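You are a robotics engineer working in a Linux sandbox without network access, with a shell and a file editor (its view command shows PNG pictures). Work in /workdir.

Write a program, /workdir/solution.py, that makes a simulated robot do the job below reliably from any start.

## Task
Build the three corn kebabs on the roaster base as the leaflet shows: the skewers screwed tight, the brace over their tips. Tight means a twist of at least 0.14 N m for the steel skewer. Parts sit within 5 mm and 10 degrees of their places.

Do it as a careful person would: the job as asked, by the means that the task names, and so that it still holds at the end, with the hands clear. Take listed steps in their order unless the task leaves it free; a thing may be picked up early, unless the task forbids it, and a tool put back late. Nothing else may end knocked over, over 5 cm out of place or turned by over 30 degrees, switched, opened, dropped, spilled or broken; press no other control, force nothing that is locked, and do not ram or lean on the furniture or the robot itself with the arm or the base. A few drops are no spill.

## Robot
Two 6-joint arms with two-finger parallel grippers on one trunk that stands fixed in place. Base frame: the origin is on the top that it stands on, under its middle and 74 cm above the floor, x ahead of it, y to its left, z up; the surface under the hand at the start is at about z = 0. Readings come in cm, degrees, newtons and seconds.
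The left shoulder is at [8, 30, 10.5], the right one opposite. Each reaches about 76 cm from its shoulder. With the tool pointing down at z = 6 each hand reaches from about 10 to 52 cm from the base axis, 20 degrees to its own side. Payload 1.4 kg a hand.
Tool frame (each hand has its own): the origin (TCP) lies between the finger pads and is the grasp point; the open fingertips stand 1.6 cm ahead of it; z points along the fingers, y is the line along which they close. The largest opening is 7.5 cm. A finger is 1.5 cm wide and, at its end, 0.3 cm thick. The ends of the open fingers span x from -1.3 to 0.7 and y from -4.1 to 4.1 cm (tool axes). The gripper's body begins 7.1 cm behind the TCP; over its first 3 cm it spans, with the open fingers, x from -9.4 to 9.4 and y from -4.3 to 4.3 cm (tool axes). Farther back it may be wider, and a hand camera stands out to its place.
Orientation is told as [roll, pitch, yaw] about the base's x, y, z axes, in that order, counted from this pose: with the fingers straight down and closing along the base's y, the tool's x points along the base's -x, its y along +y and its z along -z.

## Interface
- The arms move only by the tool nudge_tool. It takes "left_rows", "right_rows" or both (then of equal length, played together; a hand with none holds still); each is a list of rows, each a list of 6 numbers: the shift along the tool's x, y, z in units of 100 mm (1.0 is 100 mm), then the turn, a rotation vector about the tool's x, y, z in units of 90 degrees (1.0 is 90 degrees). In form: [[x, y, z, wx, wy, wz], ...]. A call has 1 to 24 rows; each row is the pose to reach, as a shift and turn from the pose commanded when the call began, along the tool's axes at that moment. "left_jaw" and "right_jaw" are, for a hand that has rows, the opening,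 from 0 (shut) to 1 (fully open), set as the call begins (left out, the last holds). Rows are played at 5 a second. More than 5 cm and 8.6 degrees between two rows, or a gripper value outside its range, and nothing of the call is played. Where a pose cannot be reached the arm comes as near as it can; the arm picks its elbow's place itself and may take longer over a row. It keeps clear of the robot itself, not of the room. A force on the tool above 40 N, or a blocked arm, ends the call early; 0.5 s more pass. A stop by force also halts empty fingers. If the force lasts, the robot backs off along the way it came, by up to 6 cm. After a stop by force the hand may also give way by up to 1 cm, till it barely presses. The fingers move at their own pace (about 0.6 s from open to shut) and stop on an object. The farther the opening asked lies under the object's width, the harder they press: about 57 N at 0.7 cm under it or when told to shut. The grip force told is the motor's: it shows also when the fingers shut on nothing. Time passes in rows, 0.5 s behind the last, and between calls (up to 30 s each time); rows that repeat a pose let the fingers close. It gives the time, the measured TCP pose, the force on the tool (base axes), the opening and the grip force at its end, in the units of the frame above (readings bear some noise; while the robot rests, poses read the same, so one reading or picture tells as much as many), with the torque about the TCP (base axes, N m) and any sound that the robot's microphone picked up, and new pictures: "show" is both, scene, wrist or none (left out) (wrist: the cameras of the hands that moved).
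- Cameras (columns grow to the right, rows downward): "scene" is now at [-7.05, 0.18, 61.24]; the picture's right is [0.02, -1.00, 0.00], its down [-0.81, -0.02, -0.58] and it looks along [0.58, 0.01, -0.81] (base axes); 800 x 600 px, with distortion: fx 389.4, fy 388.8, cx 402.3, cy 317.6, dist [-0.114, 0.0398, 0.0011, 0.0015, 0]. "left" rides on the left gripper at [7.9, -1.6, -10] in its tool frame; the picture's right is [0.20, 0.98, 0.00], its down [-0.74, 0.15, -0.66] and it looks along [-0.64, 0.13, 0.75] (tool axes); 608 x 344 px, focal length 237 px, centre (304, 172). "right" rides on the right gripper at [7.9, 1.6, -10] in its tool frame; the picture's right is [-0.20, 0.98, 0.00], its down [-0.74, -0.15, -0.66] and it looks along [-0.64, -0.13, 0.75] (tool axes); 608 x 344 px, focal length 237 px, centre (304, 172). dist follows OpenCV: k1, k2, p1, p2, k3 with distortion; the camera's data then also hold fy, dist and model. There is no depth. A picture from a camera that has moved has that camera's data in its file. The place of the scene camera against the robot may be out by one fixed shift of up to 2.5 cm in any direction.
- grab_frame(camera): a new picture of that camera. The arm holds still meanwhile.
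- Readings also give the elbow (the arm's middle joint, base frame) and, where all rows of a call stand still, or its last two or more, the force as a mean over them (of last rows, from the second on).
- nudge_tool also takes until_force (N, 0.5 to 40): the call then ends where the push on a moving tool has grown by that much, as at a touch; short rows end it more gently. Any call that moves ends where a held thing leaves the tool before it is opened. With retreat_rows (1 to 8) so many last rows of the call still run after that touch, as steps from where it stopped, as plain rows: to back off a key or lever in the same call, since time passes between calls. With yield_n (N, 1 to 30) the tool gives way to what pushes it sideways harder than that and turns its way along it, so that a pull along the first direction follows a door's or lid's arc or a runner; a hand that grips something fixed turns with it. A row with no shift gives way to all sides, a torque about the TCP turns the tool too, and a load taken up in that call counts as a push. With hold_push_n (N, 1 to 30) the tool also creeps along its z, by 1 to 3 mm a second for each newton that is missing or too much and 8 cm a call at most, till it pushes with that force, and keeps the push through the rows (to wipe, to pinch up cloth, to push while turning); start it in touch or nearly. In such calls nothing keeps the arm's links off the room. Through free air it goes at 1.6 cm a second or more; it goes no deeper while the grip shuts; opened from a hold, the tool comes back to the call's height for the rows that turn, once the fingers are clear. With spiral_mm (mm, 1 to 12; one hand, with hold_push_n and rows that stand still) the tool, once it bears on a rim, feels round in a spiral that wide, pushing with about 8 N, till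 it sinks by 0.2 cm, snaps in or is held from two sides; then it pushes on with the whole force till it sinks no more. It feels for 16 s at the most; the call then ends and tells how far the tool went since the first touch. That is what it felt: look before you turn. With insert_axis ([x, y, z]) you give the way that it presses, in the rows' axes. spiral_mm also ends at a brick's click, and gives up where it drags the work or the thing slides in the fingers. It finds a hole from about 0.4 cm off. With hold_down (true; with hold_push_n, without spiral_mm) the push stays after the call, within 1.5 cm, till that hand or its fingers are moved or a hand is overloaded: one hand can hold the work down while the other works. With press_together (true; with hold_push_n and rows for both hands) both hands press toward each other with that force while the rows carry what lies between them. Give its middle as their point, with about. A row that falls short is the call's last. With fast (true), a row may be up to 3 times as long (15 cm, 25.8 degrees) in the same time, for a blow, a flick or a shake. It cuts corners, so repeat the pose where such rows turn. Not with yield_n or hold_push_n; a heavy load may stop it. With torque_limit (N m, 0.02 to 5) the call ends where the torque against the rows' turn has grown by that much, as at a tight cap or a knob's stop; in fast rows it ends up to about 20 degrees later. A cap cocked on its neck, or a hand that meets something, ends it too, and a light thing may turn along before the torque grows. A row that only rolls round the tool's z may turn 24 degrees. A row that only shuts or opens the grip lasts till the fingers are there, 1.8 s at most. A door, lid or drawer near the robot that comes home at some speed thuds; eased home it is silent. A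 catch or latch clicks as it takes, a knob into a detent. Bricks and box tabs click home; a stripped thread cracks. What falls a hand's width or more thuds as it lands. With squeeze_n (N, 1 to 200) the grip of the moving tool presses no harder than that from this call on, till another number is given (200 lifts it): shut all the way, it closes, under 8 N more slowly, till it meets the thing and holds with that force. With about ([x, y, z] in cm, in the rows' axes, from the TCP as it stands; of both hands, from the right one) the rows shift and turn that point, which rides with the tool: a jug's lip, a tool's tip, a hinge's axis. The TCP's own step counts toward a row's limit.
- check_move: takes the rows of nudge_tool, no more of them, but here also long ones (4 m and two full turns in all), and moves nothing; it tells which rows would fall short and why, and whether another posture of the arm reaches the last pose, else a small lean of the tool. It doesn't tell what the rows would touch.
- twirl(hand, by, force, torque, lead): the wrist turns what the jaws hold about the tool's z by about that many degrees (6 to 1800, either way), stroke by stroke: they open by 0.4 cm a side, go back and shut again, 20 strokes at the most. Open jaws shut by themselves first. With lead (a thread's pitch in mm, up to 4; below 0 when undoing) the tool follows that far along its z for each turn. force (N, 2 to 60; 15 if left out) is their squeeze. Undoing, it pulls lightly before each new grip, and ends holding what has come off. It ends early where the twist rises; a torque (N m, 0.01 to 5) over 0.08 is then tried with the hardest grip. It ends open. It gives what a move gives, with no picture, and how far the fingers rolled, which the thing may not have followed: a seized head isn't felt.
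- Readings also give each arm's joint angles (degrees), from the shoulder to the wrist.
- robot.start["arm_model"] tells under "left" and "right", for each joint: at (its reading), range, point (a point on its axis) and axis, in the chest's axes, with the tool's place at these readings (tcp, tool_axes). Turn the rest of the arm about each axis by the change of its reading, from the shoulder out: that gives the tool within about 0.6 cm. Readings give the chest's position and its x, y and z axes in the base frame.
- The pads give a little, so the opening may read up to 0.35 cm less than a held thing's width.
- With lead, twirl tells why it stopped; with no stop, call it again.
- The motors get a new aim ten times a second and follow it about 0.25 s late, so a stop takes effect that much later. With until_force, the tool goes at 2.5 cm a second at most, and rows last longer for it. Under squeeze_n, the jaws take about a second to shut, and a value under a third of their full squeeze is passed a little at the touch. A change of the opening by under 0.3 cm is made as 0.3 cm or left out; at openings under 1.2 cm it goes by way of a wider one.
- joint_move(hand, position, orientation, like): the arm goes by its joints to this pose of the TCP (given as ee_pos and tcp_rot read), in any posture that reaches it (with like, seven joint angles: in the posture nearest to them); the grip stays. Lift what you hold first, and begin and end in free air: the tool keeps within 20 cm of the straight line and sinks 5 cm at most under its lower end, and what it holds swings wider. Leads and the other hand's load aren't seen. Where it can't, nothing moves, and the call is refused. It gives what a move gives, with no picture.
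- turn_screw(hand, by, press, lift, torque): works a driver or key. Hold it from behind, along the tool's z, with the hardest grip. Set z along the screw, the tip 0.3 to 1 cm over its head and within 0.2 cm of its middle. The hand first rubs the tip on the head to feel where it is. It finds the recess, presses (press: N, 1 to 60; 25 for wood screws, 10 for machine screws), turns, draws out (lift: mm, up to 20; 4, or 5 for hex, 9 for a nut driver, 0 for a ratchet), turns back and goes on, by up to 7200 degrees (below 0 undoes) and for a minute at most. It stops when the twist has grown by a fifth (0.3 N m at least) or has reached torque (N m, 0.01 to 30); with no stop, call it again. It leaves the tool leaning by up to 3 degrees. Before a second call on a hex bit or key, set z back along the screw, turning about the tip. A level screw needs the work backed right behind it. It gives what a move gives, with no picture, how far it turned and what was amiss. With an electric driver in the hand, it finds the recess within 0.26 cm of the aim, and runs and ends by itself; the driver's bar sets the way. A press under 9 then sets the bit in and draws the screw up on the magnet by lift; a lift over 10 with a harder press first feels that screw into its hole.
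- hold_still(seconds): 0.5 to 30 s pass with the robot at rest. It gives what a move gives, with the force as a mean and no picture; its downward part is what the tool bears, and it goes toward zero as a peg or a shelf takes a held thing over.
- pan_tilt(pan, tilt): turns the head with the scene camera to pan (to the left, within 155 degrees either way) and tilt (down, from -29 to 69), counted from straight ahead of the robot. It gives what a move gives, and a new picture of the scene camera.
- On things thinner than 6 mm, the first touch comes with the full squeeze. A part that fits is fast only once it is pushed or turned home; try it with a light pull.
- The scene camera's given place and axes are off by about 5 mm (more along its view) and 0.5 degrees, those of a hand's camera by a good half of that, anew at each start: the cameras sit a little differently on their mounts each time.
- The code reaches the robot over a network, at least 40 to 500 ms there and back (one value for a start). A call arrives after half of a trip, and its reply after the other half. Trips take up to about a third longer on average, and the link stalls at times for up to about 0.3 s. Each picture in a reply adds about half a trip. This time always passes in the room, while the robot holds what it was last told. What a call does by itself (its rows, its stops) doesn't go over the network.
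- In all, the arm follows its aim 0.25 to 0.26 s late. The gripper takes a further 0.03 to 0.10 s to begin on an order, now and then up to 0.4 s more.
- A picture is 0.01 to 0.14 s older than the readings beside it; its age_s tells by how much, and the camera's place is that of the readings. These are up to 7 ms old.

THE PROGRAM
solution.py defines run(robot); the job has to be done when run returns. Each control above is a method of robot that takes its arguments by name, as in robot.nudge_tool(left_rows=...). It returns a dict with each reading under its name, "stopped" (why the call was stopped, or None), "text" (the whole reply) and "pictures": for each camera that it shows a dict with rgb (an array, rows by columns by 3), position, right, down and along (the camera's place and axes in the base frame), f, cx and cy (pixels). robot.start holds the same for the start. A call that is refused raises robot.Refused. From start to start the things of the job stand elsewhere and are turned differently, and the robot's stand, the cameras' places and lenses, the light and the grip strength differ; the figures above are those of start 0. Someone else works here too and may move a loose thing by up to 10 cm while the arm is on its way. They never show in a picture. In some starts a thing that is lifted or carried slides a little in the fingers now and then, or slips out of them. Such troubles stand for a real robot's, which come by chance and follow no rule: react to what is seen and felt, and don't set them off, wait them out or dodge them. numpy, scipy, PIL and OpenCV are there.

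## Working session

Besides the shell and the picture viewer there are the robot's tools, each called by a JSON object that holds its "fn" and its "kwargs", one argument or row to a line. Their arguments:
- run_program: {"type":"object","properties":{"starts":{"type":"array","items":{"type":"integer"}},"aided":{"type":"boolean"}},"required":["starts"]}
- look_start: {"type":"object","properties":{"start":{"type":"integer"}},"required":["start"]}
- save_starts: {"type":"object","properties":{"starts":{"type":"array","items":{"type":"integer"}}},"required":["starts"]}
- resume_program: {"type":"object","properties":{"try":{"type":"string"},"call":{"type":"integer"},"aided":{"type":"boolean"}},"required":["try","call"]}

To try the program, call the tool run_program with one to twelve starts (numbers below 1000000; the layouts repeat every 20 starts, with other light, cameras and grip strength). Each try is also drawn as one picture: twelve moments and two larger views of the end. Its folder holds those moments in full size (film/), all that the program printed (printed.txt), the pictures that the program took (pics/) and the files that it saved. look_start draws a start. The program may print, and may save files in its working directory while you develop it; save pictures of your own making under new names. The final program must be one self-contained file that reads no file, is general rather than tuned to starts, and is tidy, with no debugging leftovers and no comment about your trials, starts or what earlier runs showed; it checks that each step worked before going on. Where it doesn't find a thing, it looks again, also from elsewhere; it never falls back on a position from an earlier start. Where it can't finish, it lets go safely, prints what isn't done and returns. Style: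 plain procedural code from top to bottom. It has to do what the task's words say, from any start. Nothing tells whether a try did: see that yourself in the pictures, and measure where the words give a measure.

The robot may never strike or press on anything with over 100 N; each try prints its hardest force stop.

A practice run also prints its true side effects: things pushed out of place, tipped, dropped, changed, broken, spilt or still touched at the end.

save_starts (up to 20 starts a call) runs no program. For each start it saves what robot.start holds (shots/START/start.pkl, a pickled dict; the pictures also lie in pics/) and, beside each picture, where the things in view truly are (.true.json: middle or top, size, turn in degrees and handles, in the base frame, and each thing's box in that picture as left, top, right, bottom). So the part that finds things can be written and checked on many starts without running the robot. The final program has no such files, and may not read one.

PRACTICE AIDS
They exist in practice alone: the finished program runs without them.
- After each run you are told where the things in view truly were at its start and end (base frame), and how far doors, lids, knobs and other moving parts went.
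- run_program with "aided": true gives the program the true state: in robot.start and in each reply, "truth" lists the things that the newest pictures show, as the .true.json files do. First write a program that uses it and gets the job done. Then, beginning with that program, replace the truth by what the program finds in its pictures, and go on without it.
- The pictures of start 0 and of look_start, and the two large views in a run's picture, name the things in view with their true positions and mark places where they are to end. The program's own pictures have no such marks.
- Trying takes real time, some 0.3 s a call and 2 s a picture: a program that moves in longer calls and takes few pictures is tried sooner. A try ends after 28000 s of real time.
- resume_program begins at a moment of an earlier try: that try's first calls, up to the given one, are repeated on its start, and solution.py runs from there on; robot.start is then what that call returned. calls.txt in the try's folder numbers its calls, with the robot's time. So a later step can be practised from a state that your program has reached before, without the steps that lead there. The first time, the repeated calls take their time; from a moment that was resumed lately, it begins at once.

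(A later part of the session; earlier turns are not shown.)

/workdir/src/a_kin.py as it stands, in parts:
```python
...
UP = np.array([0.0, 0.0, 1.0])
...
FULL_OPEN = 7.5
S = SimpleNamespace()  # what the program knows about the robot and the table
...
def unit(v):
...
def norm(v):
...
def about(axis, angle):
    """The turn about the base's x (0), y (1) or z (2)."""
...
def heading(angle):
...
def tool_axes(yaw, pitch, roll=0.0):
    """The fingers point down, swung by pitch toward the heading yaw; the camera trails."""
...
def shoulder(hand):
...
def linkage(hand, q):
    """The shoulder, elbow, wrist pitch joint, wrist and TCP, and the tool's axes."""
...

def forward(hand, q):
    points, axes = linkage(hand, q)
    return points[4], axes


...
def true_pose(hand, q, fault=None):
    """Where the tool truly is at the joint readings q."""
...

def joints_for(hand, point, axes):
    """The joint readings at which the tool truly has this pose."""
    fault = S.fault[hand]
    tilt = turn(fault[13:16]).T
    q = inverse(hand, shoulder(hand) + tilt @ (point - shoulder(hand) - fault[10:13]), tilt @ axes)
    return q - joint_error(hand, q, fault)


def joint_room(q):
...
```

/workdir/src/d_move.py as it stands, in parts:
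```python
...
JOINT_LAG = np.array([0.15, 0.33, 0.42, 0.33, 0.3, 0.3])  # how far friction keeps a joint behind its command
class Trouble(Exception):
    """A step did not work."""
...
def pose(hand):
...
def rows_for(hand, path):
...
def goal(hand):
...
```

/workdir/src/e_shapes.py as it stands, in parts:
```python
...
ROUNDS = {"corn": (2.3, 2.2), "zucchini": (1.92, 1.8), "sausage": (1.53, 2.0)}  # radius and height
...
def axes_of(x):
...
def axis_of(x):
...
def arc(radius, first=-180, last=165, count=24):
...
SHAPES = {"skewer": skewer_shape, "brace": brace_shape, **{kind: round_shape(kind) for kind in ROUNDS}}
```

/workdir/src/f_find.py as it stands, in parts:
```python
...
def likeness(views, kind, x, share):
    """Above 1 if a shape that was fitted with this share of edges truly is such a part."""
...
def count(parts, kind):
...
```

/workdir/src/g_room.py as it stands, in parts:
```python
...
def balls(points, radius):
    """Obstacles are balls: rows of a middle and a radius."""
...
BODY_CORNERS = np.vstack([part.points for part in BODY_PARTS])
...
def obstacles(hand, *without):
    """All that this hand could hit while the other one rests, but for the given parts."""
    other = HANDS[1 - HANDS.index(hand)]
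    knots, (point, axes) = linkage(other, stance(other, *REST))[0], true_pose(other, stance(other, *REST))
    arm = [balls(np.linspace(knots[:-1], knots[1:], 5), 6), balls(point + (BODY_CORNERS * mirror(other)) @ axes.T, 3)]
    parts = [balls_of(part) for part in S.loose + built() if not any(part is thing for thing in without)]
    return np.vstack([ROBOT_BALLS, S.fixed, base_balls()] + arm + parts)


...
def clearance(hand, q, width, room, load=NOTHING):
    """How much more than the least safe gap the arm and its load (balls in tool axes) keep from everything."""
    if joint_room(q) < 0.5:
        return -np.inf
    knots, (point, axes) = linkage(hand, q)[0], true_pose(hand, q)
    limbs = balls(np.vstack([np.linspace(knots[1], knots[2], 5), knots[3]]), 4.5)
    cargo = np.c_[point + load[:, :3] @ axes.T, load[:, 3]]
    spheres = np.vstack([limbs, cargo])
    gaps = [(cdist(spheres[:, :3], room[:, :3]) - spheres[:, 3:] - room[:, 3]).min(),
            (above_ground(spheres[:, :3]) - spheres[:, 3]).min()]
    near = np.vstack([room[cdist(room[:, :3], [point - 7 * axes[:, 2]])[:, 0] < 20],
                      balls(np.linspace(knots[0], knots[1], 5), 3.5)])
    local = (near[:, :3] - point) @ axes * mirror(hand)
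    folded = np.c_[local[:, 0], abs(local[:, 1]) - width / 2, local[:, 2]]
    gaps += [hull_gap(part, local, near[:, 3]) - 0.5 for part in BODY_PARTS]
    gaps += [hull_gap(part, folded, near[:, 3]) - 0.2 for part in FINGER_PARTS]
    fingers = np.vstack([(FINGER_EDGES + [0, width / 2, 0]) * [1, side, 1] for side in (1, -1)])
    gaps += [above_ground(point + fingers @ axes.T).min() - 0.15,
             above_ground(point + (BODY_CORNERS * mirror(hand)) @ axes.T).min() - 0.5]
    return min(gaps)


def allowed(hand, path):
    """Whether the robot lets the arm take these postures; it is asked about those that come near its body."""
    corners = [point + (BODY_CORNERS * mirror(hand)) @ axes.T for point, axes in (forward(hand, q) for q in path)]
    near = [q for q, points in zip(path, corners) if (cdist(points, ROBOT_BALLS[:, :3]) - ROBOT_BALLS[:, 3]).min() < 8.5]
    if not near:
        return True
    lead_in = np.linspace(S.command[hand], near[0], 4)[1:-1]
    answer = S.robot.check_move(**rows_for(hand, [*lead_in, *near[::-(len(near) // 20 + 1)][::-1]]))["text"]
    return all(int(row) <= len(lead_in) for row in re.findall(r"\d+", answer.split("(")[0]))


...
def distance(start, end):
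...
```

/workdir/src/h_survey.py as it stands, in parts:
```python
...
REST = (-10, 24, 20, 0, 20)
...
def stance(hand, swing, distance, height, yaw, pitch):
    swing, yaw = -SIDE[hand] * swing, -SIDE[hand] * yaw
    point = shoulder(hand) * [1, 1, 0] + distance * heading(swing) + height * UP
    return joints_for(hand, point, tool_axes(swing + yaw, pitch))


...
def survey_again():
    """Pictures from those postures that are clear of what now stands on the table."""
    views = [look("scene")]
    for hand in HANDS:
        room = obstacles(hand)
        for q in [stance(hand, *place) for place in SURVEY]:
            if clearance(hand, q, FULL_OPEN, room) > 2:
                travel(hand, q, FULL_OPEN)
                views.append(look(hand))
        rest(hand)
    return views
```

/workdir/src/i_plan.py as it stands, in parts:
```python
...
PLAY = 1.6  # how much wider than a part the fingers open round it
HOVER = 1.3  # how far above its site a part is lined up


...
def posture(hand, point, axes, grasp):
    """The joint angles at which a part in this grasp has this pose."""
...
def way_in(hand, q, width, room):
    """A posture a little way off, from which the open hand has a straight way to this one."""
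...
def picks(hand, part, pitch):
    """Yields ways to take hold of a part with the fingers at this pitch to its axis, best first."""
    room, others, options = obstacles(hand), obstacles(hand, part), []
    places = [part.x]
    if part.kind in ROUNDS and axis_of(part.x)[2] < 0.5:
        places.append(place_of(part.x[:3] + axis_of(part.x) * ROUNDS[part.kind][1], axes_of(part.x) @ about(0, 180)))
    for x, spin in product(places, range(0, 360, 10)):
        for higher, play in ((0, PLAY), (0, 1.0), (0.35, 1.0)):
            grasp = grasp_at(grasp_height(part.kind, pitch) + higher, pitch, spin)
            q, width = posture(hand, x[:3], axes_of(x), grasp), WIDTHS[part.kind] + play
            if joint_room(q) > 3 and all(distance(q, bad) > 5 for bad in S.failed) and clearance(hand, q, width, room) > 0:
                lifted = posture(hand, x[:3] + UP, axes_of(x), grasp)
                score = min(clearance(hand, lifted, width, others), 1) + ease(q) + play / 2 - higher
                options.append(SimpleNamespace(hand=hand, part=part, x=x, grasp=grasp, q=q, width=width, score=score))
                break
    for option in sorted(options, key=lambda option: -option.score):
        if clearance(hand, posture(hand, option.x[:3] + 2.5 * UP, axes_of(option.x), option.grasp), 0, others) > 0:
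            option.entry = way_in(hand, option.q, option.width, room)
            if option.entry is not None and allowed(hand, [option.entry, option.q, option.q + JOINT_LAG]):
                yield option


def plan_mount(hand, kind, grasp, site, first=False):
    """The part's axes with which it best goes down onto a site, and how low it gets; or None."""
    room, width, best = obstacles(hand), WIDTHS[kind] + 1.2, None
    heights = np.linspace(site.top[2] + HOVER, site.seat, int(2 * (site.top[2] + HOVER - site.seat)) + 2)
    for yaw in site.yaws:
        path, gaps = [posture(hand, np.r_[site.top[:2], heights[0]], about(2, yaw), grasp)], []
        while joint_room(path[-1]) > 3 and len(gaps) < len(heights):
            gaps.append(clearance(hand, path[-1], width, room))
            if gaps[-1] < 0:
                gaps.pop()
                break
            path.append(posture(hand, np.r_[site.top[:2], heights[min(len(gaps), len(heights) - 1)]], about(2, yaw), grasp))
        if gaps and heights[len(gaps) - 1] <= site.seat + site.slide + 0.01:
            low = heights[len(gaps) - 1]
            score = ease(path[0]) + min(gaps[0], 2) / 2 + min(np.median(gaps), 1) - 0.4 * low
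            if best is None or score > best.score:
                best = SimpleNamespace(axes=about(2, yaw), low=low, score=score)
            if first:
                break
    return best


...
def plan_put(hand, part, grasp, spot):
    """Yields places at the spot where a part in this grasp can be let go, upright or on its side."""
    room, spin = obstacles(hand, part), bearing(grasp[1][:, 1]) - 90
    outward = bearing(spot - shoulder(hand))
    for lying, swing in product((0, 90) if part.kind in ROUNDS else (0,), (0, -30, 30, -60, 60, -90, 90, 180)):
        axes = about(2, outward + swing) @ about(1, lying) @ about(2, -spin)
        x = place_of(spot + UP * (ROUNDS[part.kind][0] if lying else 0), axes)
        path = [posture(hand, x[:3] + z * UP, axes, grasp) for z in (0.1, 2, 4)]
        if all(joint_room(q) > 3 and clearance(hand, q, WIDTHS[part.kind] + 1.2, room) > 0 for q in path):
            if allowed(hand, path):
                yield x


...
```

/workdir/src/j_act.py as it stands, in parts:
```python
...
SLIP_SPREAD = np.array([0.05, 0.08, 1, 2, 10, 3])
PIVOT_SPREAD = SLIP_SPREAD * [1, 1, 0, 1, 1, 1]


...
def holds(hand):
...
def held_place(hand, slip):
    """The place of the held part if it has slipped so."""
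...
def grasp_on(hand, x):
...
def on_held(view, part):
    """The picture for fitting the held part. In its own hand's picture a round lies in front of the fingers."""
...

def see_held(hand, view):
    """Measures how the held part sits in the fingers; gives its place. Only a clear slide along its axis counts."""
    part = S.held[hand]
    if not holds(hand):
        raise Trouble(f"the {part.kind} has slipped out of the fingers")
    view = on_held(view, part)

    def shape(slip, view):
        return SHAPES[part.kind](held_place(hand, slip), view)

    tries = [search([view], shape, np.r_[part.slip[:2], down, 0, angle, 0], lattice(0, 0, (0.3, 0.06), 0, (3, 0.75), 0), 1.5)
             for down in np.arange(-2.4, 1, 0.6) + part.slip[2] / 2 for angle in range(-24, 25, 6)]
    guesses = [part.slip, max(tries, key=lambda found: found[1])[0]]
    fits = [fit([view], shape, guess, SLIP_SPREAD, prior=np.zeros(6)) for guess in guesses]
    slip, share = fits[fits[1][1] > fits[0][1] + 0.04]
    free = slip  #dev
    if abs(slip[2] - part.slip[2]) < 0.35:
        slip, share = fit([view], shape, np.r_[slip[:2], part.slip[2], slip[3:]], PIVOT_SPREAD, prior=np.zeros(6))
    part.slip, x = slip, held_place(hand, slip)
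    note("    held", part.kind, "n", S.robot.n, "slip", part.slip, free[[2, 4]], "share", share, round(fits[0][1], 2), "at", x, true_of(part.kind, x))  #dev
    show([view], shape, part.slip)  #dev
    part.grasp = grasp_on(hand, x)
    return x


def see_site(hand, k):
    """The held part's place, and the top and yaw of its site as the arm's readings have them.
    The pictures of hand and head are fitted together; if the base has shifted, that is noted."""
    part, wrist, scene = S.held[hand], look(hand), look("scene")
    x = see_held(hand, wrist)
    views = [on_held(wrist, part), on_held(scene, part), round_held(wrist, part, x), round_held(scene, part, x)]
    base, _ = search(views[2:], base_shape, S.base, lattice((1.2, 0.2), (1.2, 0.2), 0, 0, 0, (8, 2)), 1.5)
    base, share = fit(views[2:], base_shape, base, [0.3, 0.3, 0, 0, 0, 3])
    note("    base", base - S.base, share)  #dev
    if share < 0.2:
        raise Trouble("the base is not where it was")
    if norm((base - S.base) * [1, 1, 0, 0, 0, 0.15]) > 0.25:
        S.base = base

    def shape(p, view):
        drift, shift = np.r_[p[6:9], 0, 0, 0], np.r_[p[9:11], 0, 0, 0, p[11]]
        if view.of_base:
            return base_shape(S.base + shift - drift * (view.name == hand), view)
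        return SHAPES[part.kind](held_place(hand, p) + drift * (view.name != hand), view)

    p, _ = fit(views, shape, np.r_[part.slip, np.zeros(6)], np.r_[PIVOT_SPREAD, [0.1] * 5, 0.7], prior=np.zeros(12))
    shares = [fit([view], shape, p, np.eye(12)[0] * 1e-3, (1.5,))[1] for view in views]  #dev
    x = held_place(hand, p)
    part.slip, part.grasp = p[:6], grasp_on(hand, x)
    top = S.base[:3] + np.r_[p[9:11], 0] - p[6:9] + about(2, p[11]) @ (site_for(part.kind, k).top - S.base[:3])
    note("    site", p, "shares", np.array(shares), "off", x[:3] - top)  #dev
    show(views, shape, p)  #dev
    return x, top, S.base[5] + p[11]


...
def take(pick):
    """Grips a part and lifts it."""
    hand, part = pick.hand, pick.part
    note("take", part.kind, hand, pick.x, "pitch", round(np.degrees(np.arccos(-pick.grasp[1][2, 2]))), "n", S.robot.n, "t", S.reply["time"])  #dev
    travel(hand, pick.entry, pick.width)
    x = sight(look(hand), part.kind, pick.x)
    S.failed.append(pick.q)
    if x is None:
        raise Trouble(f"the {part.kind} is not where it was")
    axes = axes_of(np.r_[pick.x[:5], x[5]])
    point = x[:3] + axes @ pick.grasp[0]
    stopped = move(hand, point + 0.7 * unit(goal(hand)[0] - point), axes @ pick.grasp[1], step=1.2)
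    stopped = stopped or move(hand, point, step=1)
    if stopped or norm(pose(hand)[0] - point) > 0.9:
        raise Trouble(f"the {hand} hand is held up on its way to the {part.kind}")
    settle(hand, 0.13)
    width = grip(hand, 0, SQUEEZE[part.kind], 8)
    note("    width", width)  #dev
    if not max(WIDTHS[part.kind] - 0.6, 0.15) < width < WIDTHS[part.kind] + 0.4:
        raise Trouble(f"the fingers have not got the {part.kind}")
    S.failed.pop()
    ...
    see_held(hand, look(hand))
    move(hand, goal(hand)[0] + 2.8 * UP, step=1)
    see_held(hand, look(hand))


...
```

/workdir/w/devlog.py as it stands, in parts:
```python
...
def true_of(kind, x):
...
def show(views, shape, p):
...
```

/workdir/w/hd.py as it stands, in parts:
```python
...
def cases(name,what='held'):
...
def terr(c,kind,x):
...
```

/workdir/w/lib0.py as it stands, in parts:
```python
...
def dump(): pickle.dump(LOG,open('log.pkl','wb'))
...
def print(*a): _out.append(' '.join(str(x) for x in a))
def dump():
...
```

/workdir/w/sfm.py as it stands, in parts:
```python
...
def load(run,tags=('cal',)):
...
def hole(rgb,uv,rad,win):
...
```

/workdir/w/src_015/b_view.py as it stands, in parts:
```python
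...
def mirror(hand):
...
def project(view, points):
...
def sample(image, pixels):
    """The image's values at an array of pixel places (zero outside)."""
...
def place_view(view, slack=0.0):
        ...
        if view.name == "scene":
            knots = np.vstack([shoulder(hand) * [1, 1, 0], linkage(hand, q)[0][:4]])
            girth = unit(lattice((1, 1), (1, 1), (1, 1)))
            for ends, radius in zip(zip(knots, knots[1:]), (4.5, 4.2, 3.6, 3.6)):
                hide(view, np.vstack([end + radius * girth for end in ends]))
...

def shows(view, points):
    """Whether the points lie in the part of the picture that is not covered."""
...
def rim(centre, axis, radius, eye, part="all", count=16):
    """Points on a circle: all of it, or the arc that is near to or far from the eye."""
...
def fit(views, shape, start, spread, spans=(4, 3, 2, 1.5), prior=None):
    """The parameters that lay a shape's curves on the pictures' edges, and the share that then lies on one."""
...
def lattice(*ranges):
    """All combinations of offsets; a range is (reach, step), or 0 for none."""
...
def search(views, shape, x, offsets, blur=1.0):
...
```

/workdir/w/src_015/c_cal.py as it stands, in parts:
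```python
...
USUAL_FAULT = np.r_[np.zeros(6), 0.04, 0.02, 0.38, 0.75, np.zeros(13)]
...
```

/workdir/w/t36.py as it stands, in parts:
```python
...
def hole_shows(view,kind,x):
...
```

```bash
cd /workdir && cp -r src w/src_017 && python3 - <<'EOF'
import re
def sub(f,a,b,n=1):
    s=open(f).read(); assert s.count(a)>=1,(f,a); assert n!=1 or s.count(a)==1,(f,a,s.count(a)); open(f,'w').write(s.replace(a,b))
# 7: joints_for with optional fault
sub('src/a_kin.py','''def joints_for(hand, point, axes):
    """The joint readings at which the tool truly has this pose."""
    fault = S.fault[hand]
''','''def joints_for(hand, point, axes, fault=None):
    """The joint readings at which the tool truly has this pose."""
    fault = S.fault[hand] if fault is None else fault
''')
sub('src/h_survey.py','return joints_for(hand, point, tool_axes(swing + yaw, pitch))','return joints_for(hand, point, tool_axes(swing + yaw, pitch), USUAL_FAULT)')
sub('src/h_survey.py','if clearance(hand, q, FULL_OPEN, room) > 2:','if clearance(hand, q, FULL_OPEN, room) > 0.5:')
# 5: wrist motor
sub('src/a_kin.py','''def forward(hand, q):''','''def wrist_motor(hand, q):
    """Points inside the motor that sticks out from the wrist."""
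    knuckle, wrist = linkage(hand, q)[0][2:4]
    out = about(2, q[0]) @ about(1, q[1] + q[2] + q[3] - 180)[:, 0]
    return np.array([wrist + 5 * out, wrist + 8.5 * out, (knuckle + wrist) / 2 + 6 * out])


def forward(hand, q):''')
sub('src/b_view.py','''            knots = np.vstack([shoulder(hand) * [1, 1, 0], linkage(hand, q)[0][:4]])
            girth = unit(lattice((1, 1), (1, 1), (1, 1)))
            for ends, radius in zip(zip(knots, knots[1:]), (4.5, 4.2, 3.6, 3.6)):''','''            knots = np.vstack([shoulder(hand) * [1, 1, 0], linkage(hand, q)[0][:4], wrist_motor(hand, q)[1]])
            girth = unit(lattice((1, 1), (1, 1), (1, 1)))
            for ends, radius in zip(zip(knots, knots[1:]), (4.5, 4.2, 3.6, 3.6, 3.2)):''')
sub('src/g_room.py','''    knots, (point, axes) = linkage(other, stance(other, *REST))[0], true_pose(other, stance(other, *REST))
    arm = [balls(np.linspace(knots[:-1], knots[1:], 5), 6), balls(point + (BODY_CORNERS * mirror(other)) @ axes.T, 3)]
''','''    q = stance(other, *REST)
    knots, (point, axes) = linkage(other, q)[0], true_pose(other, q)
    arm = [balls(np.linspace(knots[:-1], knots[1:], 5), 6), balls(wrist_motor(other, q), 5),
           balls(point + (BODY_CORNERS * mirror(other)) @ axes.T, 3)]
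''')
sub('src/g_room.py','''    limbs = balls(np.vstack([np.linspace(knots[1], knots[2], 5), knots[3]]), 4.5)
''','''    limbs = np.vstack([balls(np.linspace(knots[1], knots[2], 5), 4.5), balls(knots[3], 4.5), balls(wrist_motor(hand, q), 3.8)])
''')
# 4: oracle
sub('src/g_room.py','''    if not near:
        return True
    lead_in = np.linspace(S.command[hand], near[0], 4)[1:-1]
    answer = S.robot.check_move(**rows_for(hand, [*lead_in, *near[::-(len(near) // 20 + 1)][::-1]]))["text"]
    return all(int(row) <= len(lead_in) for row in re.findall(r"\\d+", answer.split("(")[0]))
''','''    for first in range(0, len(near), 20):
        lead_in = np.linspace(S.command[hand], near[first], 4)[1:-1]
        answer = S.robot.check_move(**rows_for(hand, [*lead_in, *near[first:first + 20]]))["text"]
        if any(int(row) > len(lead_in) for row in re.findall(r"\\d+", answer.split("(")[0])):
            return False
    return True


def allowed_loosely(hand, path):
    """Whether these postures are allowed even if the tool is a little off to any side."""
    poses, shifts = [true_pose(hand, q) for q in path], arc(0.6, 0, 270, 4) - 0.2 * UP
    return allowed(hand, [joints_for(hand, point + shift, axes) for point, axes in poses for shift in shifts])
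''')
sub('src/i_plan.py','''        if clearance(hand, posture(hand, option.x[:3] + 2.5 * UP, axes_of(option.x), option.grasp), 0, others) > 0:
            option.entry = way_in(hand, option.q, option.width, room)
            if option.entry is not None and allowed(hand, [option.entry, option.q, option.q + JOINT_LAG]):
                yield option
''','''        lifted = posture(hand, option.x[:3] + LIFT * UP, axes_of(option.x), option.grasp)
        if clearance(hand, lifted, 0, others) > 0:
            option.entry = way_in(hand, option.q, option.width, room)
            if option.entry is not None and allowed_loosely(hand, [*np.linspace(option.entry, option.q, 4), lifted]):
                yield option
''')
sub('src/i_plan.py','''HOVER = 1.3  # how far above its site a part is lined up
''','''LIFT = 2.8  # how far a part is lifted before it is carried off
HOVER = 1.3  # how far above its site a part is lined up
''')
sub('src/i_plan.py','distance(q, bad) > 5','distance(q, bad) > 2.5')
sub('src/i_plan.py','''            if allowed(hand, path):
                yield x''','''            if allowed_loosely(hand, path):
                yield x''')
sub('src/j_act.py','goal(hand)[0] + 2.8 * UP','goal(hand)[0] + LIFT * UP')
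# 8: margins
sub('src/i_plan.py','''def plan_mount(hand, kind, grasp, site, first=False):
    """The part's axes with which it best goes down onto a site, and how low it gets; or None."""
''','''def plan_mount(hand, kind, grasp, site, ahead=False):
    """The part's axes with which it best goes down onto a site, and how low it gets; or None.
    Ahead of the pick any such axes will do, but they must leave room to spare."""
''')
sub('src/i_plan.py','while joint_room(path[-1]) > 3 and len(gaps) < len(heights):','while joint_room(path[-1]) > (5 if ahead else 2.5) and len(gaps) < len(heights):')
sub('src/i_plan.py','            if gaps[-1] < 0:\n','            if gaps[-1] < (0.05 if ahead else -0.1):\n')
sub('src/i_plan.py','            if first:\n','            if ahead:\n')
EOF
python3 - <<'EOF'
import pickle,collections
for k in [0,1,2]+list(range(4,20)):
    T=pickle.load(open('/workdir/w/cal/T%d.pkl'%k,'rb'))
    print(k,dict(collections.Counter(t['name'] for t in T)))
EOF
```

```text
0 {'roaster base': 1, 'corn wheel': 6, 'zucchini round': 3, 'sausage round': 3, 'skewer brace': 1, 'steel skewer': 2}
1 {'roaster base': 1, 'corn wheel': 6, 'zucchini round': 3, 'sausage round': 3, 'skewer brace': 1, 'steel skewer': 3}
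2 {'roaster base': 1, 'corn wheel': 6, 'zucchini round': 3, 'sausage round': 3, 'skewer brace': 1, 'steel skewer': 2}
4 {'roaster base': 1, 'corn wheel': 6, 'zucchini round': 3, 'sausage round': 3, 'skewer brace': 1, 'steel skewer': 2}
5 {'roaster base': 1, 'corn wheel': 6, 'zucchini round': 3, 'sausage round': 3, 'skewer brace': 1, 'steel skewer': 3}
6 {'roaster base': 1, 'corn wheel': 6, 'zucchini round': 3, 'sausage round': 3, 'skewer brace': 1, 'steel skewer': 3, 'checked napkin': 1}
7 {'roaster base': 1, 'corn wheel': 6, 'zucchini round': 3, 'sausage round': 3, 'skewer brace': 1, 'steel skewer': 2}
8 {'roaster base': 1, 'corn wheel': 6, 'zucchini round': 3, 'sausage round': 3, 'skewer brace': 1, 'steel skewer': 2}
9 {'roaster base': 1, 'corn wheel': 6, 'zucchini round': 3, 'sausage round': 3, 'skewer brace': 1, 'steel skewer': 3}
10 {'roaster base': 1, 'corn wheel': 6, 'zucchini round': 3, 'sausage round': 3, 'skewer brace': 1, 'steel skewer': 3}
11 {'roaster base': 1, 'corn wheel': 6, 'zucchini round': 3, 'sausage round': 3, 'skewer brace': 1, 'steel skewer': 3}
12 {'roaster base': 1, 'corn wheel': 6, 'zucchini round': 3, 'sausage round': 3, 'skewer brace': 1, 'steel skewer': 3}
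13 {'roaster base': 1, 'corn wheel': 6, 'zucchini round': 3, 'sausage round': 3, 'skewer brace': 1, 'steel skewer': 3}
14 {'roaster base': 1, 'corn wheel': 6, 'zucchini round': 3, 'sausage round': 3, 'skewer brace': 1, 'steel skewer': 2}
15 {'roaster base': 1, 'corn wheel': 6, 'zucchini round': 3, 'sausage round': 3, 'skewer brace': 1, 'steel skewer': 2}
16 {'roaster base': 1, 'corn wheel': 6, 'zucchini round': 3, 'sausage round': 3, 'skewer brace': 1, 'steel skewer': 3}
17 {'roaster base': 1, 'corn wheel': 6, 'zucchini round': 3, 'sausage round': 3, 'skewer brace': 1, 'steel skewer': 2}
18 {'roaster base': 1, 'corn wheel': 6, 'zucchini round': 3, 'sausage round': 3, 'skewer brace': 1, 'steel skewer': 3, 'corn wheel board': 1, 'checked napkin': 1, 'skewer board': 1}
19 {'roaster base': 1, 'corn wheel': 6, 'zucchini round': 3, 'sausage round': 3, 'skewer brace': 1, 'steel skewer': 3, 'checked napkin': 1, 'corn wheel board': 1, 'kebab leaflet': 1}
```

```bash
cd /workdir && python3 - <<'EOF'
def sub(f,a,b,n=1):
    s=open(f).read(); assert s.count(a)>=1,(f,a); assert n!=1 or s.count(a)==1,(f,a,s.count(a)); open(f,'w').write(s.replace(a,b))
sub('src/j_act.py','PIVOT_SPREAD = SLIP_SPREAD * [1, 1, 0, 1, 1, 1]\n','')
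s=open('src/j_act.py').read()
a=s.index('def see_held(');b=s.index('def see_site(')
s=s[:a]+'''def hole_shows(view, kind, x):
    """How much darker than its surroundings the picture is where a round at x has its hole."""
    if kind not in ROUNDS:
        return 0.0
    axis = axis_of(x)
    face = x[:3] + axis * ROUNDS[kind][1] * ((view.eye - x[:3]) @ axis > 0)
    bright = sample(view.image, project(view, np.vstack([face, rim(face, axis, 0.85, view.eye, count=4)]))).max(1)
    return float(np.clip(1 - bright[0] / (bright[1:].min() + 1), 0, 0.3))


def see_held(hand, view):
    """Measures how the held part sits in the fingers; gives its place."""
    part = S.held[hand]
    if not holds(hand):
        raise Trouble(f"the {part.kind} has slipped out of the fingers")
    view = on_held(view, part)

    def shape(slip, view):
        return SHAPES[part.kind](held_place(hand, slip), view)

    tries = [search([view], shape, np.r_[part.slip[:2], down, 0, angle, 0], lattice(0, 0, (0.3, 0.06), 0, (3, 0.75), 0), 1.5)
             for down in np.arange(-2.4, 1, 0.6) + part.slip[2] / 2 for angle in range(-24, 25, 6)]
    guesses = [part.slip, np.zeros(6)] + [guess for guess, _ in sorted(tries, key=lambda found: -found[1])[:3]]
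    fits = [fit([view], shape, guess, SLIP_SPREAD, prior=np.zeros(6)) for guess in guesses]
    scores = [share + 0.7 * hole_shows(view, part.kind, held_place(hand, slip)) - 0.1 * min(abs(slip[2] - part.slip[2]), 0.6)
              for slip, share in fits]
    part.slip = fits[np.argmax(scores)][0]
    x = held_place(hand, part.slip)
    note("    held", part.kind, "n", S.robot.n, "slip", part.slip, "share", fits[np.argmax(scores)][1], np.array(scores), "at", x, true_of(part.kind, x))  #dev
    show([view], shape, part.slip)  #dev
    part.grasp = grasp_on(hand, x)
    return x


'''+s[b:]
s=s.replace('np.r_[PIVOT_SPREAD, [0.1] * 5, 0.7]','np.r_[SLIP_SPREAD, [0.1] * 5, 0.7]')
open('src/j_act.py','w').write(s)
EOF
cat > w/t37.py <<'EOF'
exec(open('w/hd.py').read())
R=[]
note=lambda *a:None
for name in sys.argv[1:]:
  last={}
  for c in cases(name):
    p=c.part
    if p is None or not holds(c.hand): continue
    key=p.gripped[0].tobytes()
    p.slip=last.get(key,np.zeros(6))
    x=see_held(c.hand,c.wrist);last[key]=p.slip
    e=terr(c,p.kind,x)
    R.append((name,c.n,p.kind,p.slip.copy(),e,c.caller))
pickle.dump(R,open('w/r%s.pkl'%sys.argv[1],'wb'))
EOF
(OMP_NUM_THREADS=1 python3 w/t37.py 017_start0 017_start2 017_start5 017_start12 & OMP_NUM_THREADS=1 python3 w/t37.py 017_start1 017_start7 017_start18; wait)
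python3 - <<'EOF'
import pickle,numpy as np
np.set_printoptions(precision=2,suppress=True,linewidth=200)
R=pickle.load(open('/workdir/w/r017_start0.pkl','rb'))+pickle.load(open('/workdir/w/r017_start1.pkl','rb'))
for k in('skewer','corn','zucchini','sausage'):
    E=np.array([r[4] for r in R if r[2]==k]);E=E[np.linalg.norm(E,axis=1)<3];print(k,len(E),np.percentile(np.linalg.norm(E[:,:2],axis=1),[50,90,99]),np.percentile(E[:,2],[1,10,50,90,99]))
for r in R:
    if r[2]!='brace' and (abs(r[3][2])>.4 or 3>np.linalg.norm(r[4])>.45): print(r)
for r in R:
    if r[2]=='brace':print(r[0],r[1],r[3])
EOF
```

```text
skewer 118 [0.15 0.29 0.68] [-0.22 -0.15 -0.05  0.11  0.3 ]
corn 243 [0.13 0.26 0.44] [-0.23 -0.05  0.04  0.13  0.22]
zucchini 112 [0.09 0.2  0.25] [-0.23 -0.12 -0.    0.07  0.15]
sausage 108 [0.12 0.22 0.33] [-0.22 -0.12  0.01  0.11  0.15]
('017_start0', 205, 'skewer', array([-0.02, -0.01, -1.76, -0.15, -0.65, -0.02]), array([-0.74, -0.01,  0.01]), 'take')
('017_start0', 211, 'skewer', array([-0.03, -0.03, -2.03,  0.02, -4.91, -0.02]), array([-0.4 , -0.53,  0.3 ]), 'see_site')
('017_start0', 219, 'skewer', array([-0.02, -0.01, -2.03, -0.17, -4.71, -0.04]), array([-0.52, -0.44,  0.31]), 'see_site')
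('017_start0', 228, 'skewer', array([-0.02,  0.  , -2.03, -0.29, -4.8 , -0.05]), array([-0.45, -0.43,  0.27]), 'see_site')
('017_start0', 234, 'skewer', array([-0.03, -0.01, -2.03, -0.23, -4.85, -0.04]), array([-0.4 , -0.51,  0.27]), 'see_site')
('017_start0', 236, 'skewer', array([-0.03, -0.03, -2.03,  0.09, -4.77,  0.02]), array([-0.52, -0.43,  0.28]), 'has_sunk')
('017_start5', 957, 'corn', array([ 0.  , -0.05, -0.17, -3.38,  2.75,  0.13]), array([ 0.23, -0.47,  0.03]), 'take')
('017_start5', 959, 'corn', array([ 0.01, -0.04, -0.17, -2.65,  1.17,  0.06]), array([ 0.19, -0.4 ,  0.08]), 'take')
017_start2 996 [ 0.01 -0.04 -0.   -0.03 -0.37 -0.23]
017_start2 998 [ 0.01 -0.04  0.   -0.01 -0.28 -0.22]
017_start2 1002 [ 0.02 -0.02 -0.01  0.23  0.03  0.02]
017_start2 1010 [-0.01 -0.03  0.02  0.47  0.18  0.05]
017_start2 1018 [ 0.   -0.03  0.01  0.3   0.14 -0.11]
017_start2 1020 [-0.   -0.03  0.01  0.37  0.02  0.03]
017_start5 1033 [-0.    0.02  0.16 -0.32  1.08 -0.22]
017_start5 1035 [-0.    0.03  0.17 -0.43  1.04 -0.23]
017_start5 1039 [0.   0.02 0.16 0.31 0.98 0.14]
017_start5 1044 [-0.01  0.    0.18  0.3   1.22  0.1 ]
017_start5 1046 [-0.01 -0.    0.17  0.41  1.03  0.08]
017_start12 730 [-0.01  0.03  0.05  0.33 -0.72  0.09]
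017_start12 732 [-0.01  0.04  0.05  0.21 -0.61  0.03]
017_start12 739 [-0.01  0.03  0.07  0.91 -1.    0.58]
017_start12 816 [-0.04 -0.03  0.01 -0.45 -1.39 -0.43]
017_start12 818 [-0.05 -0.03  0.01 -0.65 -1.04 -0.55]
017_start12 827 [-0.03 -0.04  0.02 -0.3  -1.74 -0.17]
017_start12 833 [-0.04 -0.03  0.02 -0.09 -2.78 -0.28]
017_start12 837 [-0.03 -0.03  0.02 -0.38 -2.5  -0.42]
017_start12 843 [-0.03 -0.02  0.02 -0.43 -2.29 -0.39]
017_start12 854 [-0.02 -0.01  0.04 -0.73 -1.24  0.22]
017_start12 858 [-0.03 -0.02  0.04 -0.59 -1.33  0.32]
017_start12 862 [-0.02 -0.01  0.04 -0.82 -1.45  0.09]
017_start12 868 [-0.04 -0.03  0.04 -0.69 -1.71 -0.01]
017_start12 879 [-0.05 -0.03  0.03 -0.34 -3.07 -0.4 ]
017_start12 888 [-0.04 -0.03  0.03 -0.59 -2.39 -0.4 ]
017_start12 893 [-0.05 -0.03  0.03 -0.48 -2.62 -0.37]
017_start12 913 [-0.07 -0.04  0.02 -0.57 -2.81 -0.84]
017_start12 996 [-0.01 -0.03  0.01 -0.1  -0.76 -0.36]
017_start12 998 [-0.02 -0.04  0.02  0.15 -0.44 -0.1 ]
017_start12 1008 [ 0.01 -0.02  0.03 -0.12 -0.98 -0.1 ]
017_start12 1014 [-0.   -0.02  0.04 -0.21 -1.49 -0.3 ]
017_start12 1019 [-0.01 -0.01  0.04 -0.4  -1.43 -0.43]
017_start12 1024 [-0.   -0.02  0.04 -0.11 -1.   -0.14]
017_start12 1036 [-0.02 -0.02  0.05 -0.55 -0.99 -0.43]
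017_start12 1045 [-0.   -0.01  0.06 -0.54 -0.28  0.01]
017_start12 1049 [-0.   -0.01  0.05 -0.73 -0.53 -0.29]
017_start12 1053 [-0.01 -0.02  0.05 -0.66 -0.74 -0.44]
017_start12 1069 [-0.01 -0.    0.06 -1.53 -0.36 -1.01]
017_start12 1074 [-0.01 -0.01  0.08 -1.47  0.65 -0.57]
017_start12 1078 [-0.01 -0.01  0.07 -1.38  0.32 -0.63]
017_start12 1092 [ 0.03  0.01  0.08 -0.84  2.8   1.12]
017_start12 1171 [-0.02 -0.01  0.11  0.07 -0.51  0.48]
017_start12 1173 [-0.02 -0.01  0.11 -0.22 -1.12  0.14]
017_start12 1180 [-0.04 -0.03  0.14 -0.16  0.27  0.24]
017_start12 1184 [-0.06 -0.03  0.15 -0.15 -0.88 -0.14]
017_start12 1189 [-0.05 -0.02  0.15 -0.34 -1.12 -0.36]
017_start12 1198 [-0.06 -0.04  0.15 -0.36 -0.44 -0.3 ]
017_start12 1209 [-0.07 -0.03  0.16 -0.63 -0.97 -0.76]
017_start12 1212 [-0.05 -0.03  0.16 -0.32  0.11  0.21]
017_start12 1219 [-0.07 -0.04  0.17 -0.51 -0.62 -0.47]
017_start12 1228 [-0.06 -0.05  0.17 -0.32  0.1  -0.26]
017_start12 1238 [-0.04 -0.03  0.17 -0.5   1.99  0.07]
017_start12 1244 [-0.05 -0.04  0.17 -0.78  1.3  -0.39]
017_start12 1252 [-0.05 -0.04  0.17 -0.82  1.17 -0.56]
017_start12 1256 [-0.05 -0.05  0.17 -0.48  0.8  -0.43]
017_start12 1280 [-0.07 -0.04  0.12 -0.8  -0.93 -1.62]
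017_start12 1358 [-0.04 -0.02  0.03 -0.33 -1.56 -0.36]
017_start12 1360 [-0.04 -0.03  0.04 -0.47 -1.04 -0.51]
017_start12 1372 [-0.04 -0.04  0.08  0.28 -0.69  0.66]
017_start12 1378 [-0.04 -0.04  0.07 -0.07 -1.68 -0.18]
017_start12 1386 [-0.04 -0.01  0.07 -0.07 -2.5  -0.29]
017_start12 1391 [-0.04 -0.05  0.08  0.23 -1.18  0.36]
017_start12 1403 [-0.06 -0.04  0.07  0.01 -3.15 -0.44]
017_start12 1408 [-0.06 -0.05  0.07  0.03 -2.4  -0.21]
017_start12 1412 [-0.05 -0.02  0.06  0.26 -3.53 -0.06]
017_start12 1418 [-0.06 -0.03  0.07 -0.   -3.47 -0.32]
017_start12 1432 [-0.07 -0.04  0.06  0.12 -4.49 -0.58]
017_start12 1437 [-0.07 -0.04  0.06  0.13 -4.54 -0.54]
017_start12 1442 [-0.07 -0.04  0.06  0.1  -4.24 -0.59]
017_start12 1448 [-0.06 -0.01  0.05  0.04 -5.55 -0.62]
017_start12 1470 [-0.04 -0.   -0.01  0.36 -6.32  0.01]
017_start12 1548 [-0.01 -0.    0.04 -0.24 -2.17  0.15]
017_start12 1550 [-0.04 -0.03  0.05 -0.52 -0.92 -0.24]
017_start12 1562 [-0.02 -0.01  0.06 -0.59 -1.3  -0.06]
017_start12 1566 [-0.02 -0.01  0.07 -0.58 -1.67 -0.21]
017_start12 1570 [-0.02 -0.02  0.07 -0.39 -1.35  0.13]
017_start12 1579 [-0.02  0.    0.08 -1.53 -1.13 -0.59]
017_start12 1584 [-0.02 -0.    0.09 -1.46 -1.13 -0.46]
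017_start12 1588 [-0.04 -0.01  0.08 -1.48 -1.88 -0.98]
017_start12 1595 [-0.03 -0.01  0.08 -1.59 -1.5  -0.89]
017_start12 1606 [-0.02 -0.01  0.1  -1.78 -0.52 -0.66]
017_start12 1615 [-0.04 -0.    0.1  -1.93 -1.01 -0.94]
017_start12 1624 [-0.02 -0.    0.1  -1.4   0.14 -0.09]
017_start12 1634 [-0.03 -0.01  0.09 -1.78 -1.16 -0.95]
017_start1 844 [-0.02 -0.01  0.04  0.1  -0.58 -0.17]
017_start1 846 [-0.04 -0.02  0.05  0.28 -0.53  0.1 ]
017_start1 850 [-0.01 -0.03  0.06  0.62 -0.59  0.95]
017_start1 854 [-0.01 -0.05  0.05  0.76 -0.8   1.05]
017_start1 858 [ 0.   -0.06  0.04  0.96 -0.55  1.33]
017_start1 862 [ 0.01 -0.04  0.04  0.74 -0.46  1.12]
017_start1 873 [ 0.01 -0.02  0.04  0.42 -0.97  0.9 ]
017_start1 882 [-0.   -0.02  0.04  0.53 -1.18  0.97]
017_start1 888 [ 0.   -0.03  0.04  0.69 -1.34  1.14]
017_start1 893 [-0.01 -0.06  0.05  0.9  -1.    1.27]
017_start1 898 [-0.01 -0.06  0.04  0.76 -0.84  1.17]
017_start7 922 [-0.02  0.02  0.01 -0.38  0.02 -0.07]
017_start7 924 [-0.03  0.01  0.02 -0.27 -0.11 -0.05]
017_start7 928 [0.03 0.   0.06 0.04 0.14 0.45]
017_start7 937 [ 0.03 -0.01  0.07  0.17  0.29  0.53]
017_start7 943 [ 0.02 -0.01  0.07  0.15  0.31  0.62]
017_start7 952 [ 0.02 -0.01  0.09  0.07  1.67  0.97]
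017_start7 957 [ 0.02 -0.01  0.08  0.09  1.33  0.97]
017_start7 962 [ 0.02 -0.01  0.08  0.05  1.49  0.95]
017_start7 971 [ 0.01  0.01  0.08 -0.06  1.32  0.94]
017_start7 984 [ 0.02 -0.01  0.08 -0.08  2.3   1.17]
017_start7 991 [ 0.01  0.    0.08 -0.21  2.12  1.04]
017_start7 997 [ 0.01 -0.    0.08 -0.23  2.18  0.98]
017_start7 1001 [ 0.02 -0.    0.07 -0.09  2.19  1.15]
017_start7 1021 [-0.   -0.04  0.06  0.5   3.19  1.22]
017_start7 1100 [ 0.01  0.02 -0.06 -0.08 -0.05  0.23]
017_start7 1102 [ 0.    0.02 -0.05 -0.29 -0.03  0.08]
017_start7 1106 [ 0.02  0.03 -0.02  0.04 -0.08  0.94]
017_start7 1112 [ 0.01  0.03 -0.01  0.1   0.04  1.  ]
017_start7 1117 [ 0.01  0.03 -0.01  0.14  0.27  1.15]
017_start7 1124 [ 0.02  0.02 -0.02  0.09  0.06  0.85]
017_start7 1135 [ 0.02  0.   -0.05  0.27 -2.81  0.78]
017_start7 1140 [ 0.02 -0.02 -0.05  0.48 -3.49  0.62]
017_start7 1144 [ 0.02 -0.01 -0.06  0.37 -3.6   0.44]
017_start7 1151 [ 0.    0.03 -0.01  0.64 -1.66  1.96]
017_start7 1160 [ 0.03  0.   -0.05 -0.13 -3.32  0.73]
017_start7 1164 [ 0.03  0.   -0.06 -0.18 -3.49  0.64]
017_start7 1172 [ 0.01 -0.02 -0.03 -0.1  -3.19  0.65]
017_start7 1177 [ 0.01 -0.   -0.04 -0.23 -3.57  0.59]
017_start7 1193 [-0.    0.01 -0.06 -0.36 -2.3   0.64]
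017_start7 1273 [ 0.03  0.01 -0.03  0.28  0.24  0.14]
017_start7 1275 [ 0.03  0.01 -0.02  0.17  0.2   0.13]
017_start7 1290 [0.01 0.02 0.03 0.65 0.26 1.16]
017_start7 1297 [ 0.01  0.    0.03  0.56 -0.01  0.81]
017_start7 1303 [ 0.03  0.02  0.01  0.63 -0.17  0.87]
017_start7 1309 [ 0.02  0.02  0.01  0.66 -0.38  0.86]
017_start7 1318 [0.01 0.01 0.04 0.68 0.84 1.1 ]
017_start7 1325 [0.01 0.01 0.03 0.5  1.09 0.99]
017_start7 1334 [ 0.01  0.03  0.02  1.09 -0.15  1.8 ]
017_start7 1340 [ 0.02  0.03  0.01  1.03 -0.55  1.54]
017_start7 1345 [ 0.01  0.04  0.02  1.1  -0.08  1.85]
017_start7 1362 [ 0.03 -0.   -0.05  0.85 -2.85  0.77]
017_start7 1446 [ 0.04 -0.   -0.04  0.47 -0.54  0.11]
017_start7 1448 [ 0.04 -0.01 -0.04  0.6  -0.35  0.34]
017_start7 1456 [ 0.02 -0.01 -0.03 -0.09 -0.03 -0.14]
017_start7 1462 [ 0.03 -0.01 -0.04 -0.05 -0.23 -0.13]
017_start7 1466 [ 0.03 -0.01 -0.04  0.44 -1.31  0.09]
017_start7 1471 [ 0.02 -0.01 -0.03 -0.23 -0.18 -0.13]
017_start7 1491 [ 0.04 -0.   -0.06 -0.17 -0.9   0.3 ]
017_start18 1217 [-0.04 -0.05 -0.09  0.69 -1.57  0.11]
017_start18 1219 [-0.05 -0.06 -0.07  0.51 -1.75 -0.21]
017_start18 1225 [-0.02 -0.05 -0.06  1.31 -1.51  1.47]
017_start18 1234 [-0.02 -0.04 -0.06  1.07 -1.54  1.27]
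017_start18 1243 [-0.01 -0.04 -0.07  0.95 -1.86  1.15]
017_start18 1252 [-0.   -0.03 -0.08  0.4  -2.1   0.41]
017_start18 1268 [-0.02 -0.03 -0.08  0.45 -4.21  1.61]
017_start18 1277 [-0.02 -0.04 -0.07  0.63 -4.05  1.77]
017_start18 1287 [-0.02 -0.04 -0.08  0.59 -3.91  1.85]
017_start18 1296 [-0.01 -0.04 -0.09  0.53 -3.88  1.86]
017_start18 1312 [-0.02 -0.03 -0.09 -0.   -5.71  1.76]
017_start18 1321 [-0.03 -0.02 -0.1  -0.29 -6.08  1.41]
017_start18 1331 [-0.03 -0.03 -0.09 -0.12 -6.27  1.47]
017_start18 1340 [-0.02 -0.03 -0.1  -0.23 -5.6   1.71]
017_start18 1371 [-0.   -0.03 -0.12 -0.91 -8.82  0.78]
017_start18 1509 [ 0.03 -0.03  0.07  1.29 -1.08  1.3 ]
017_start18 1511 [ 0.01 -0.03  0.07  1.16 -1.4   1.05]
017_start18 1523 [ 0.01 -0.02  0.07  1.11 -0.45  1.59]
017_start18 1529 [ 0.01 -0.02  0.07  1.11 -0.76  1.41]
017_start18 1532 [ 0.01 -0.01  0.06  0.89 -1.03  1.1 ]
017_start18 1536 [ 0.01 -0.03  0.07  1.13 -0.25  1.62]
017_start18 1542 [ 0.01 -0.01  0.07  1.09 -0.44  1.59]
```

```bash
cd /workdir && cat > w/t38.py <<'EOF'
exec(open('w/hd.py').read())
R=[];rng=np.random.default_rng(0)
def raw(view,kind,x,reach=.5):
    found, _ = search([view], SHAPES[kind], x, lattice((reach, 0.1), (reach, 0.1), 0, 0, 0, 0))
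    lean = 1 if kind == "skewer" else 2
    found, share = fit([view], SHAPES[kind], found, [0.2, 0.2, 0.02, lean, lean, 3 * (kind == "brace")], (3, 2, 1.5))
    S.col=0;likeness([view],kind,found,share)
    seen=shows(view,np.vstack(SHAPES[kind](found,view))).mean()
    return found,share,S.col,hole_shows(view,kind,found),seen
for name in sys.argv[1:]:
  for c in cases(name,'sight'):
    f,*m=raw(c.wrist,c.kind,c.x)
    e=terr(c,c.kind,f) if c.kind!='brace' else np.zeros(3)
    R.append((name,c.n,c.kind,c.caller,1,norm(e),*m))
    for _ in range(4):
        x=c.x+np.r_[heading(rng.uniform(0,360))*rng.uniform(1.2,5),0,0,0]
        f,*m=raw(c.wrist,c.kind,x)
        e=terr(c,c.kind,f) if c.kind!='brace' else f[:3]-c.x[:3]
        R.append((name,c.n,c.kind,c.caller,0,norm(e),*m))
pickle.dump(R,open('w/r%s.pkl'%sys.argv[1],'wb'))
EOF
(OMP_NUM_THREADS=1 python3 w/t38.py 017_start0 017_start2 017_start5 017_start12 & OMP_NUM_THREADS=1 python3 w/t38.py 017_start1 017_start7 017_start18; wait)
cat > w/t39.py <<'EOF'
import pickle,numpy as np
np.set_printoptions(precision=2,suppress=True,linewidth=200)
R=pickle.load(open('/workdir/w/r017_start0.pkl','rb'))+pickle.load(open('/workdir/w/r017_start1.pkl','rb'))
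for k in('skewer','corn','zucchini','sausage','brace'):
  for cal in('take','mount','put_down'):
    T=np.array([r[6:] for r in R if r[2]==k and r[3]==cal and r[4] and r[5]<.5]);F=np.array([r[6:] for r in R if r[2]==k and r[3]==cal and r[5]>.8])
    if len(T): print(k,cal,len(T),'share',np.sort(T[:,0])[:4],'col',np.sort(T[:,1])[:3],'seen',np.sort(T[:,3])[:3],'| false',len(F),'share',np.sort(F[:,0])[::-1][:6], 'col of these',F[np.argsort(-F[:,0])[:6],1])
for r in R:
    if r[4] and (r[5]>=.5 or r[6]<.5): print(r[:4],np.array(r[5:]))
EOF
python3 w/t39.py
```

```text
skewer take 21 share [0.63 0.65 0.73 0.73] col [0. 0. 0.] seen [0.74 0.74 0.76] | false 79 share [0.63 0.62 0.54 0.53 0.51 0.5 ] col of these [0. 0. 0. 0. 0. 0.]
skewer mount 17 share [0.66 0.67 0.67 0.7 ] col [0. 0. 0.] seen [0.75 0.81 0.83] | false 86 share [0.83 0.76 0.75 0.72 0.68 0.62] col of these [0. 0. 0. 0. 0. 0.]
corn take 48 share [0.57 0.58 0.62 0.63] col [-0.27  0.    0.  ] seen [0.3  0.35 0.4 ] | false 192 share [0.54 0.51 0.5  0.45 0.45 0.43] col of these [ 0.15  0.03 -0.11 -0.09  0.42 -0.26]
corn mount 38 share [0.5  0.56 0.58 0.6 ] col [0.   0.   0.58] seen [0.15 0.18 1.  ] | false 154 share [0.57 0.57 0.56 0.56 0.54 0.54] col of these [-0.08 -0.05  0.35  0.25  0.18 -0.25]
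corn put_down 2 share [0.72 0.78] col [0.73 0.82] seen [1. 1.] | false 8 share [0.31 0.18 0.15 0.15 0.14 0.12] col of these [ 0.09  0.11 -0.06 -0.06 -0.12 -0.04]
zucchini take 21 share [0.72 0.81 0.81 0.83] col [0.82 0.82 0.91] seen [1. 1. 1.] | false 80 share [0.46 0.46 0.4  0.39 0.39 0.38] col of these [ 0.    0.   -0.18  0.   -0.01  0.  ]
zucchini mount 21 share [0.46 0.67 0.68 0.72] col [0. 0. 0.] seen [0.11 0.16 0.41] | false 80 share [0.49 0.48 0.47 0.45 0.42 0.41] col of these [-0.06  0.   -0.4  -0.34  0.03 -0.12]
sausage take 27 share [0.73 0.74 0.76 0.77] col [-0.03  0.    0.03] seen [1. 1. 1.] | false 110 share [0.63 0.55 0.39 0.39 0.39 0.38] col of these [ 0.21  0.09 -0.18  0.39 -0.19  0.18]
sausage mount 20 share [0.64 0.67 0.73 0.74] col [0.51 0.61 0.76] seen [1. 1. 1.] | false 75 share [0.58 0.57 0.51 0.47 0.47 0.44] col of these [ 0.03  0.69 -0.36 -0.16 -0.09 -0.36]
sausage put_down 1 share [0.87] col [0.91] seen [1.] | false 4 share [0.21 0.11 0.09 0.02] col of these [ 0.47 -0.22 -0.21 -0.08]
brace take 16 share [0.27 0.6  0.61 0.62] col [0. 0. 0.] seen [0.76 0.77 0.77] | false 64 share [0.53 0.34 0.34 0.31 0.31 0.28] col of these [0. 0. 0. 0. 0. 0.]
brace mount 4 share [0.55 0.63 0.65 0.91] col [0. 0. 0.] seen [0.75 0.78 0.82] | false 16 share [0.52 0.5  0.47 0.4  0.4  0.39] col of these [0. 0. 0. 0. 0. 0.]
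brace put_down 10 share [0.55 0.55 0.63 0.67] col [0. 0. 0.] seen [0.77 0.78 0.81] | false 39 share [0.45 0.3  0.26 0.25 0.23 0.22] col of these [0. 0. 0. 0. 0. 0.]
('017_start2', 383, 'skewer', 'mount') [9.16 0.72 0.   0.   0.98]
('017_start5', 953, 'corn', 'take') [0.55 0.56 0.5  0.3  0.75]
('017_start5', 988, 'corn', 'mount') [6.12 0.36 0.   0.18 0.82]
('017_start12', 274, 'skewer', 'mount') [9.03 0.75 0.   0.   0.93]
('017_start1', 595, 'zucchini', 'mount') [0.24 0.46 0.   0.3  0.11]
('017_start7', 317, 'skewer', 'mount') [9.1  0.83 0.   0.   0.93]
('017_start7', 662, 'sausage', 'take') [44.07  0.39  0.39  0.    1.  ]
('017_start7', 1563, 'brace', 'take') [0.   0.27 0.   0.   0.84]
('017_start18', 320, 'skewer', 'mount') [9.01 0.76 0.   0.   0.83]
```

```bash
cd /workdir && cat > w/t39.py <<'EOF'
import pickle,numpy as np
np.set_printoptions(precision=2,suppress=True,linewidth=200)
R=pickle.load(open('/workdir/w/r017_start0.pkl','rb'))+pickle.load(open('/workdir/w/r017_start1.pkl','rb'))
for a,b in((0,0),(0.2,0),(0,0.7),(0.2,0.7),(0.1,.7)):
  sc=lambda r:r[6]+a*max(r[7],0)+b*r[8]
  for cal in('take','mount'):
    T=np.array([sc(r) for r in R if r[2] in('corn','zucchini','sausage') and r[3]==cal and r[4] and r[5]<.5]);F=np.array([sc(r) for r in R if r[2] in('corn','zucchini','sausage') and r[3]==cal and r[5]>.8])
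    print(a,b,cal,np.sort(T)[:6],np.sort(F)[::-1][:8])
EOF
python3 w/t39.py
```

```text
0 0 take [0.57 0.58 0.62 0.63 0.63 0.64] [0.63 0.55 0.54 0.51 0.5  0.46 0.46 0.45]
0 0 mount [0.46 0.5  0.56 0.58 0.6  0.63] [0.58 0.57 0.57 0.57 0.56 0.56 0.54 0.54]
0.2 0 take [0.62 0.75 0.75 0.76 0.8  0.81] [0.67 0.57 0.57 0.57 0.53 0.53 0.51 0.51]
0.2 0 mount [0.46 0.5  0.67 0.68 0.71 0.74] [0.71 0.63 0.61 0.59 0.58 0.57 0.57 0.57]
0 0.7 take [0.62 0.78 0.79 0.81 0.84 0.84] [0.63 0.55 0.54 0.54 0.52 0.52 0.51 0.5 ]
0 0.7 mount [0.64 0.64 0.67 0.67 0.68 0.71] [0.67 0.64 0.58 0.57 0.57 0.57 0.56 0.54]
0.2 0.7 take [0.62 0.94 0.96 0.96 0.97 1.01] [0.67 0.57 0.57 0.57 0.54 0.53 0.53 0.52]
0.2 0.7 mount [0.67 0.68 0.71 0.77 0.78 0.82] [0.74 0.71 0.64 0.61 0.59 0.58 0.57 0.57]
0.1 0.7 take [0.62 0.87 0.87 0.88 0.91 0.93] [0.65 0.56 0.55 0.54 0.52 0.52 0.51 0.5 ]
0.1 0.7 mount [0.67 0.68 0.71 0.71 0.72 0.73] [0.71 0.64 0.64 0.59 0.58 0.57 0.57 0.56]
```

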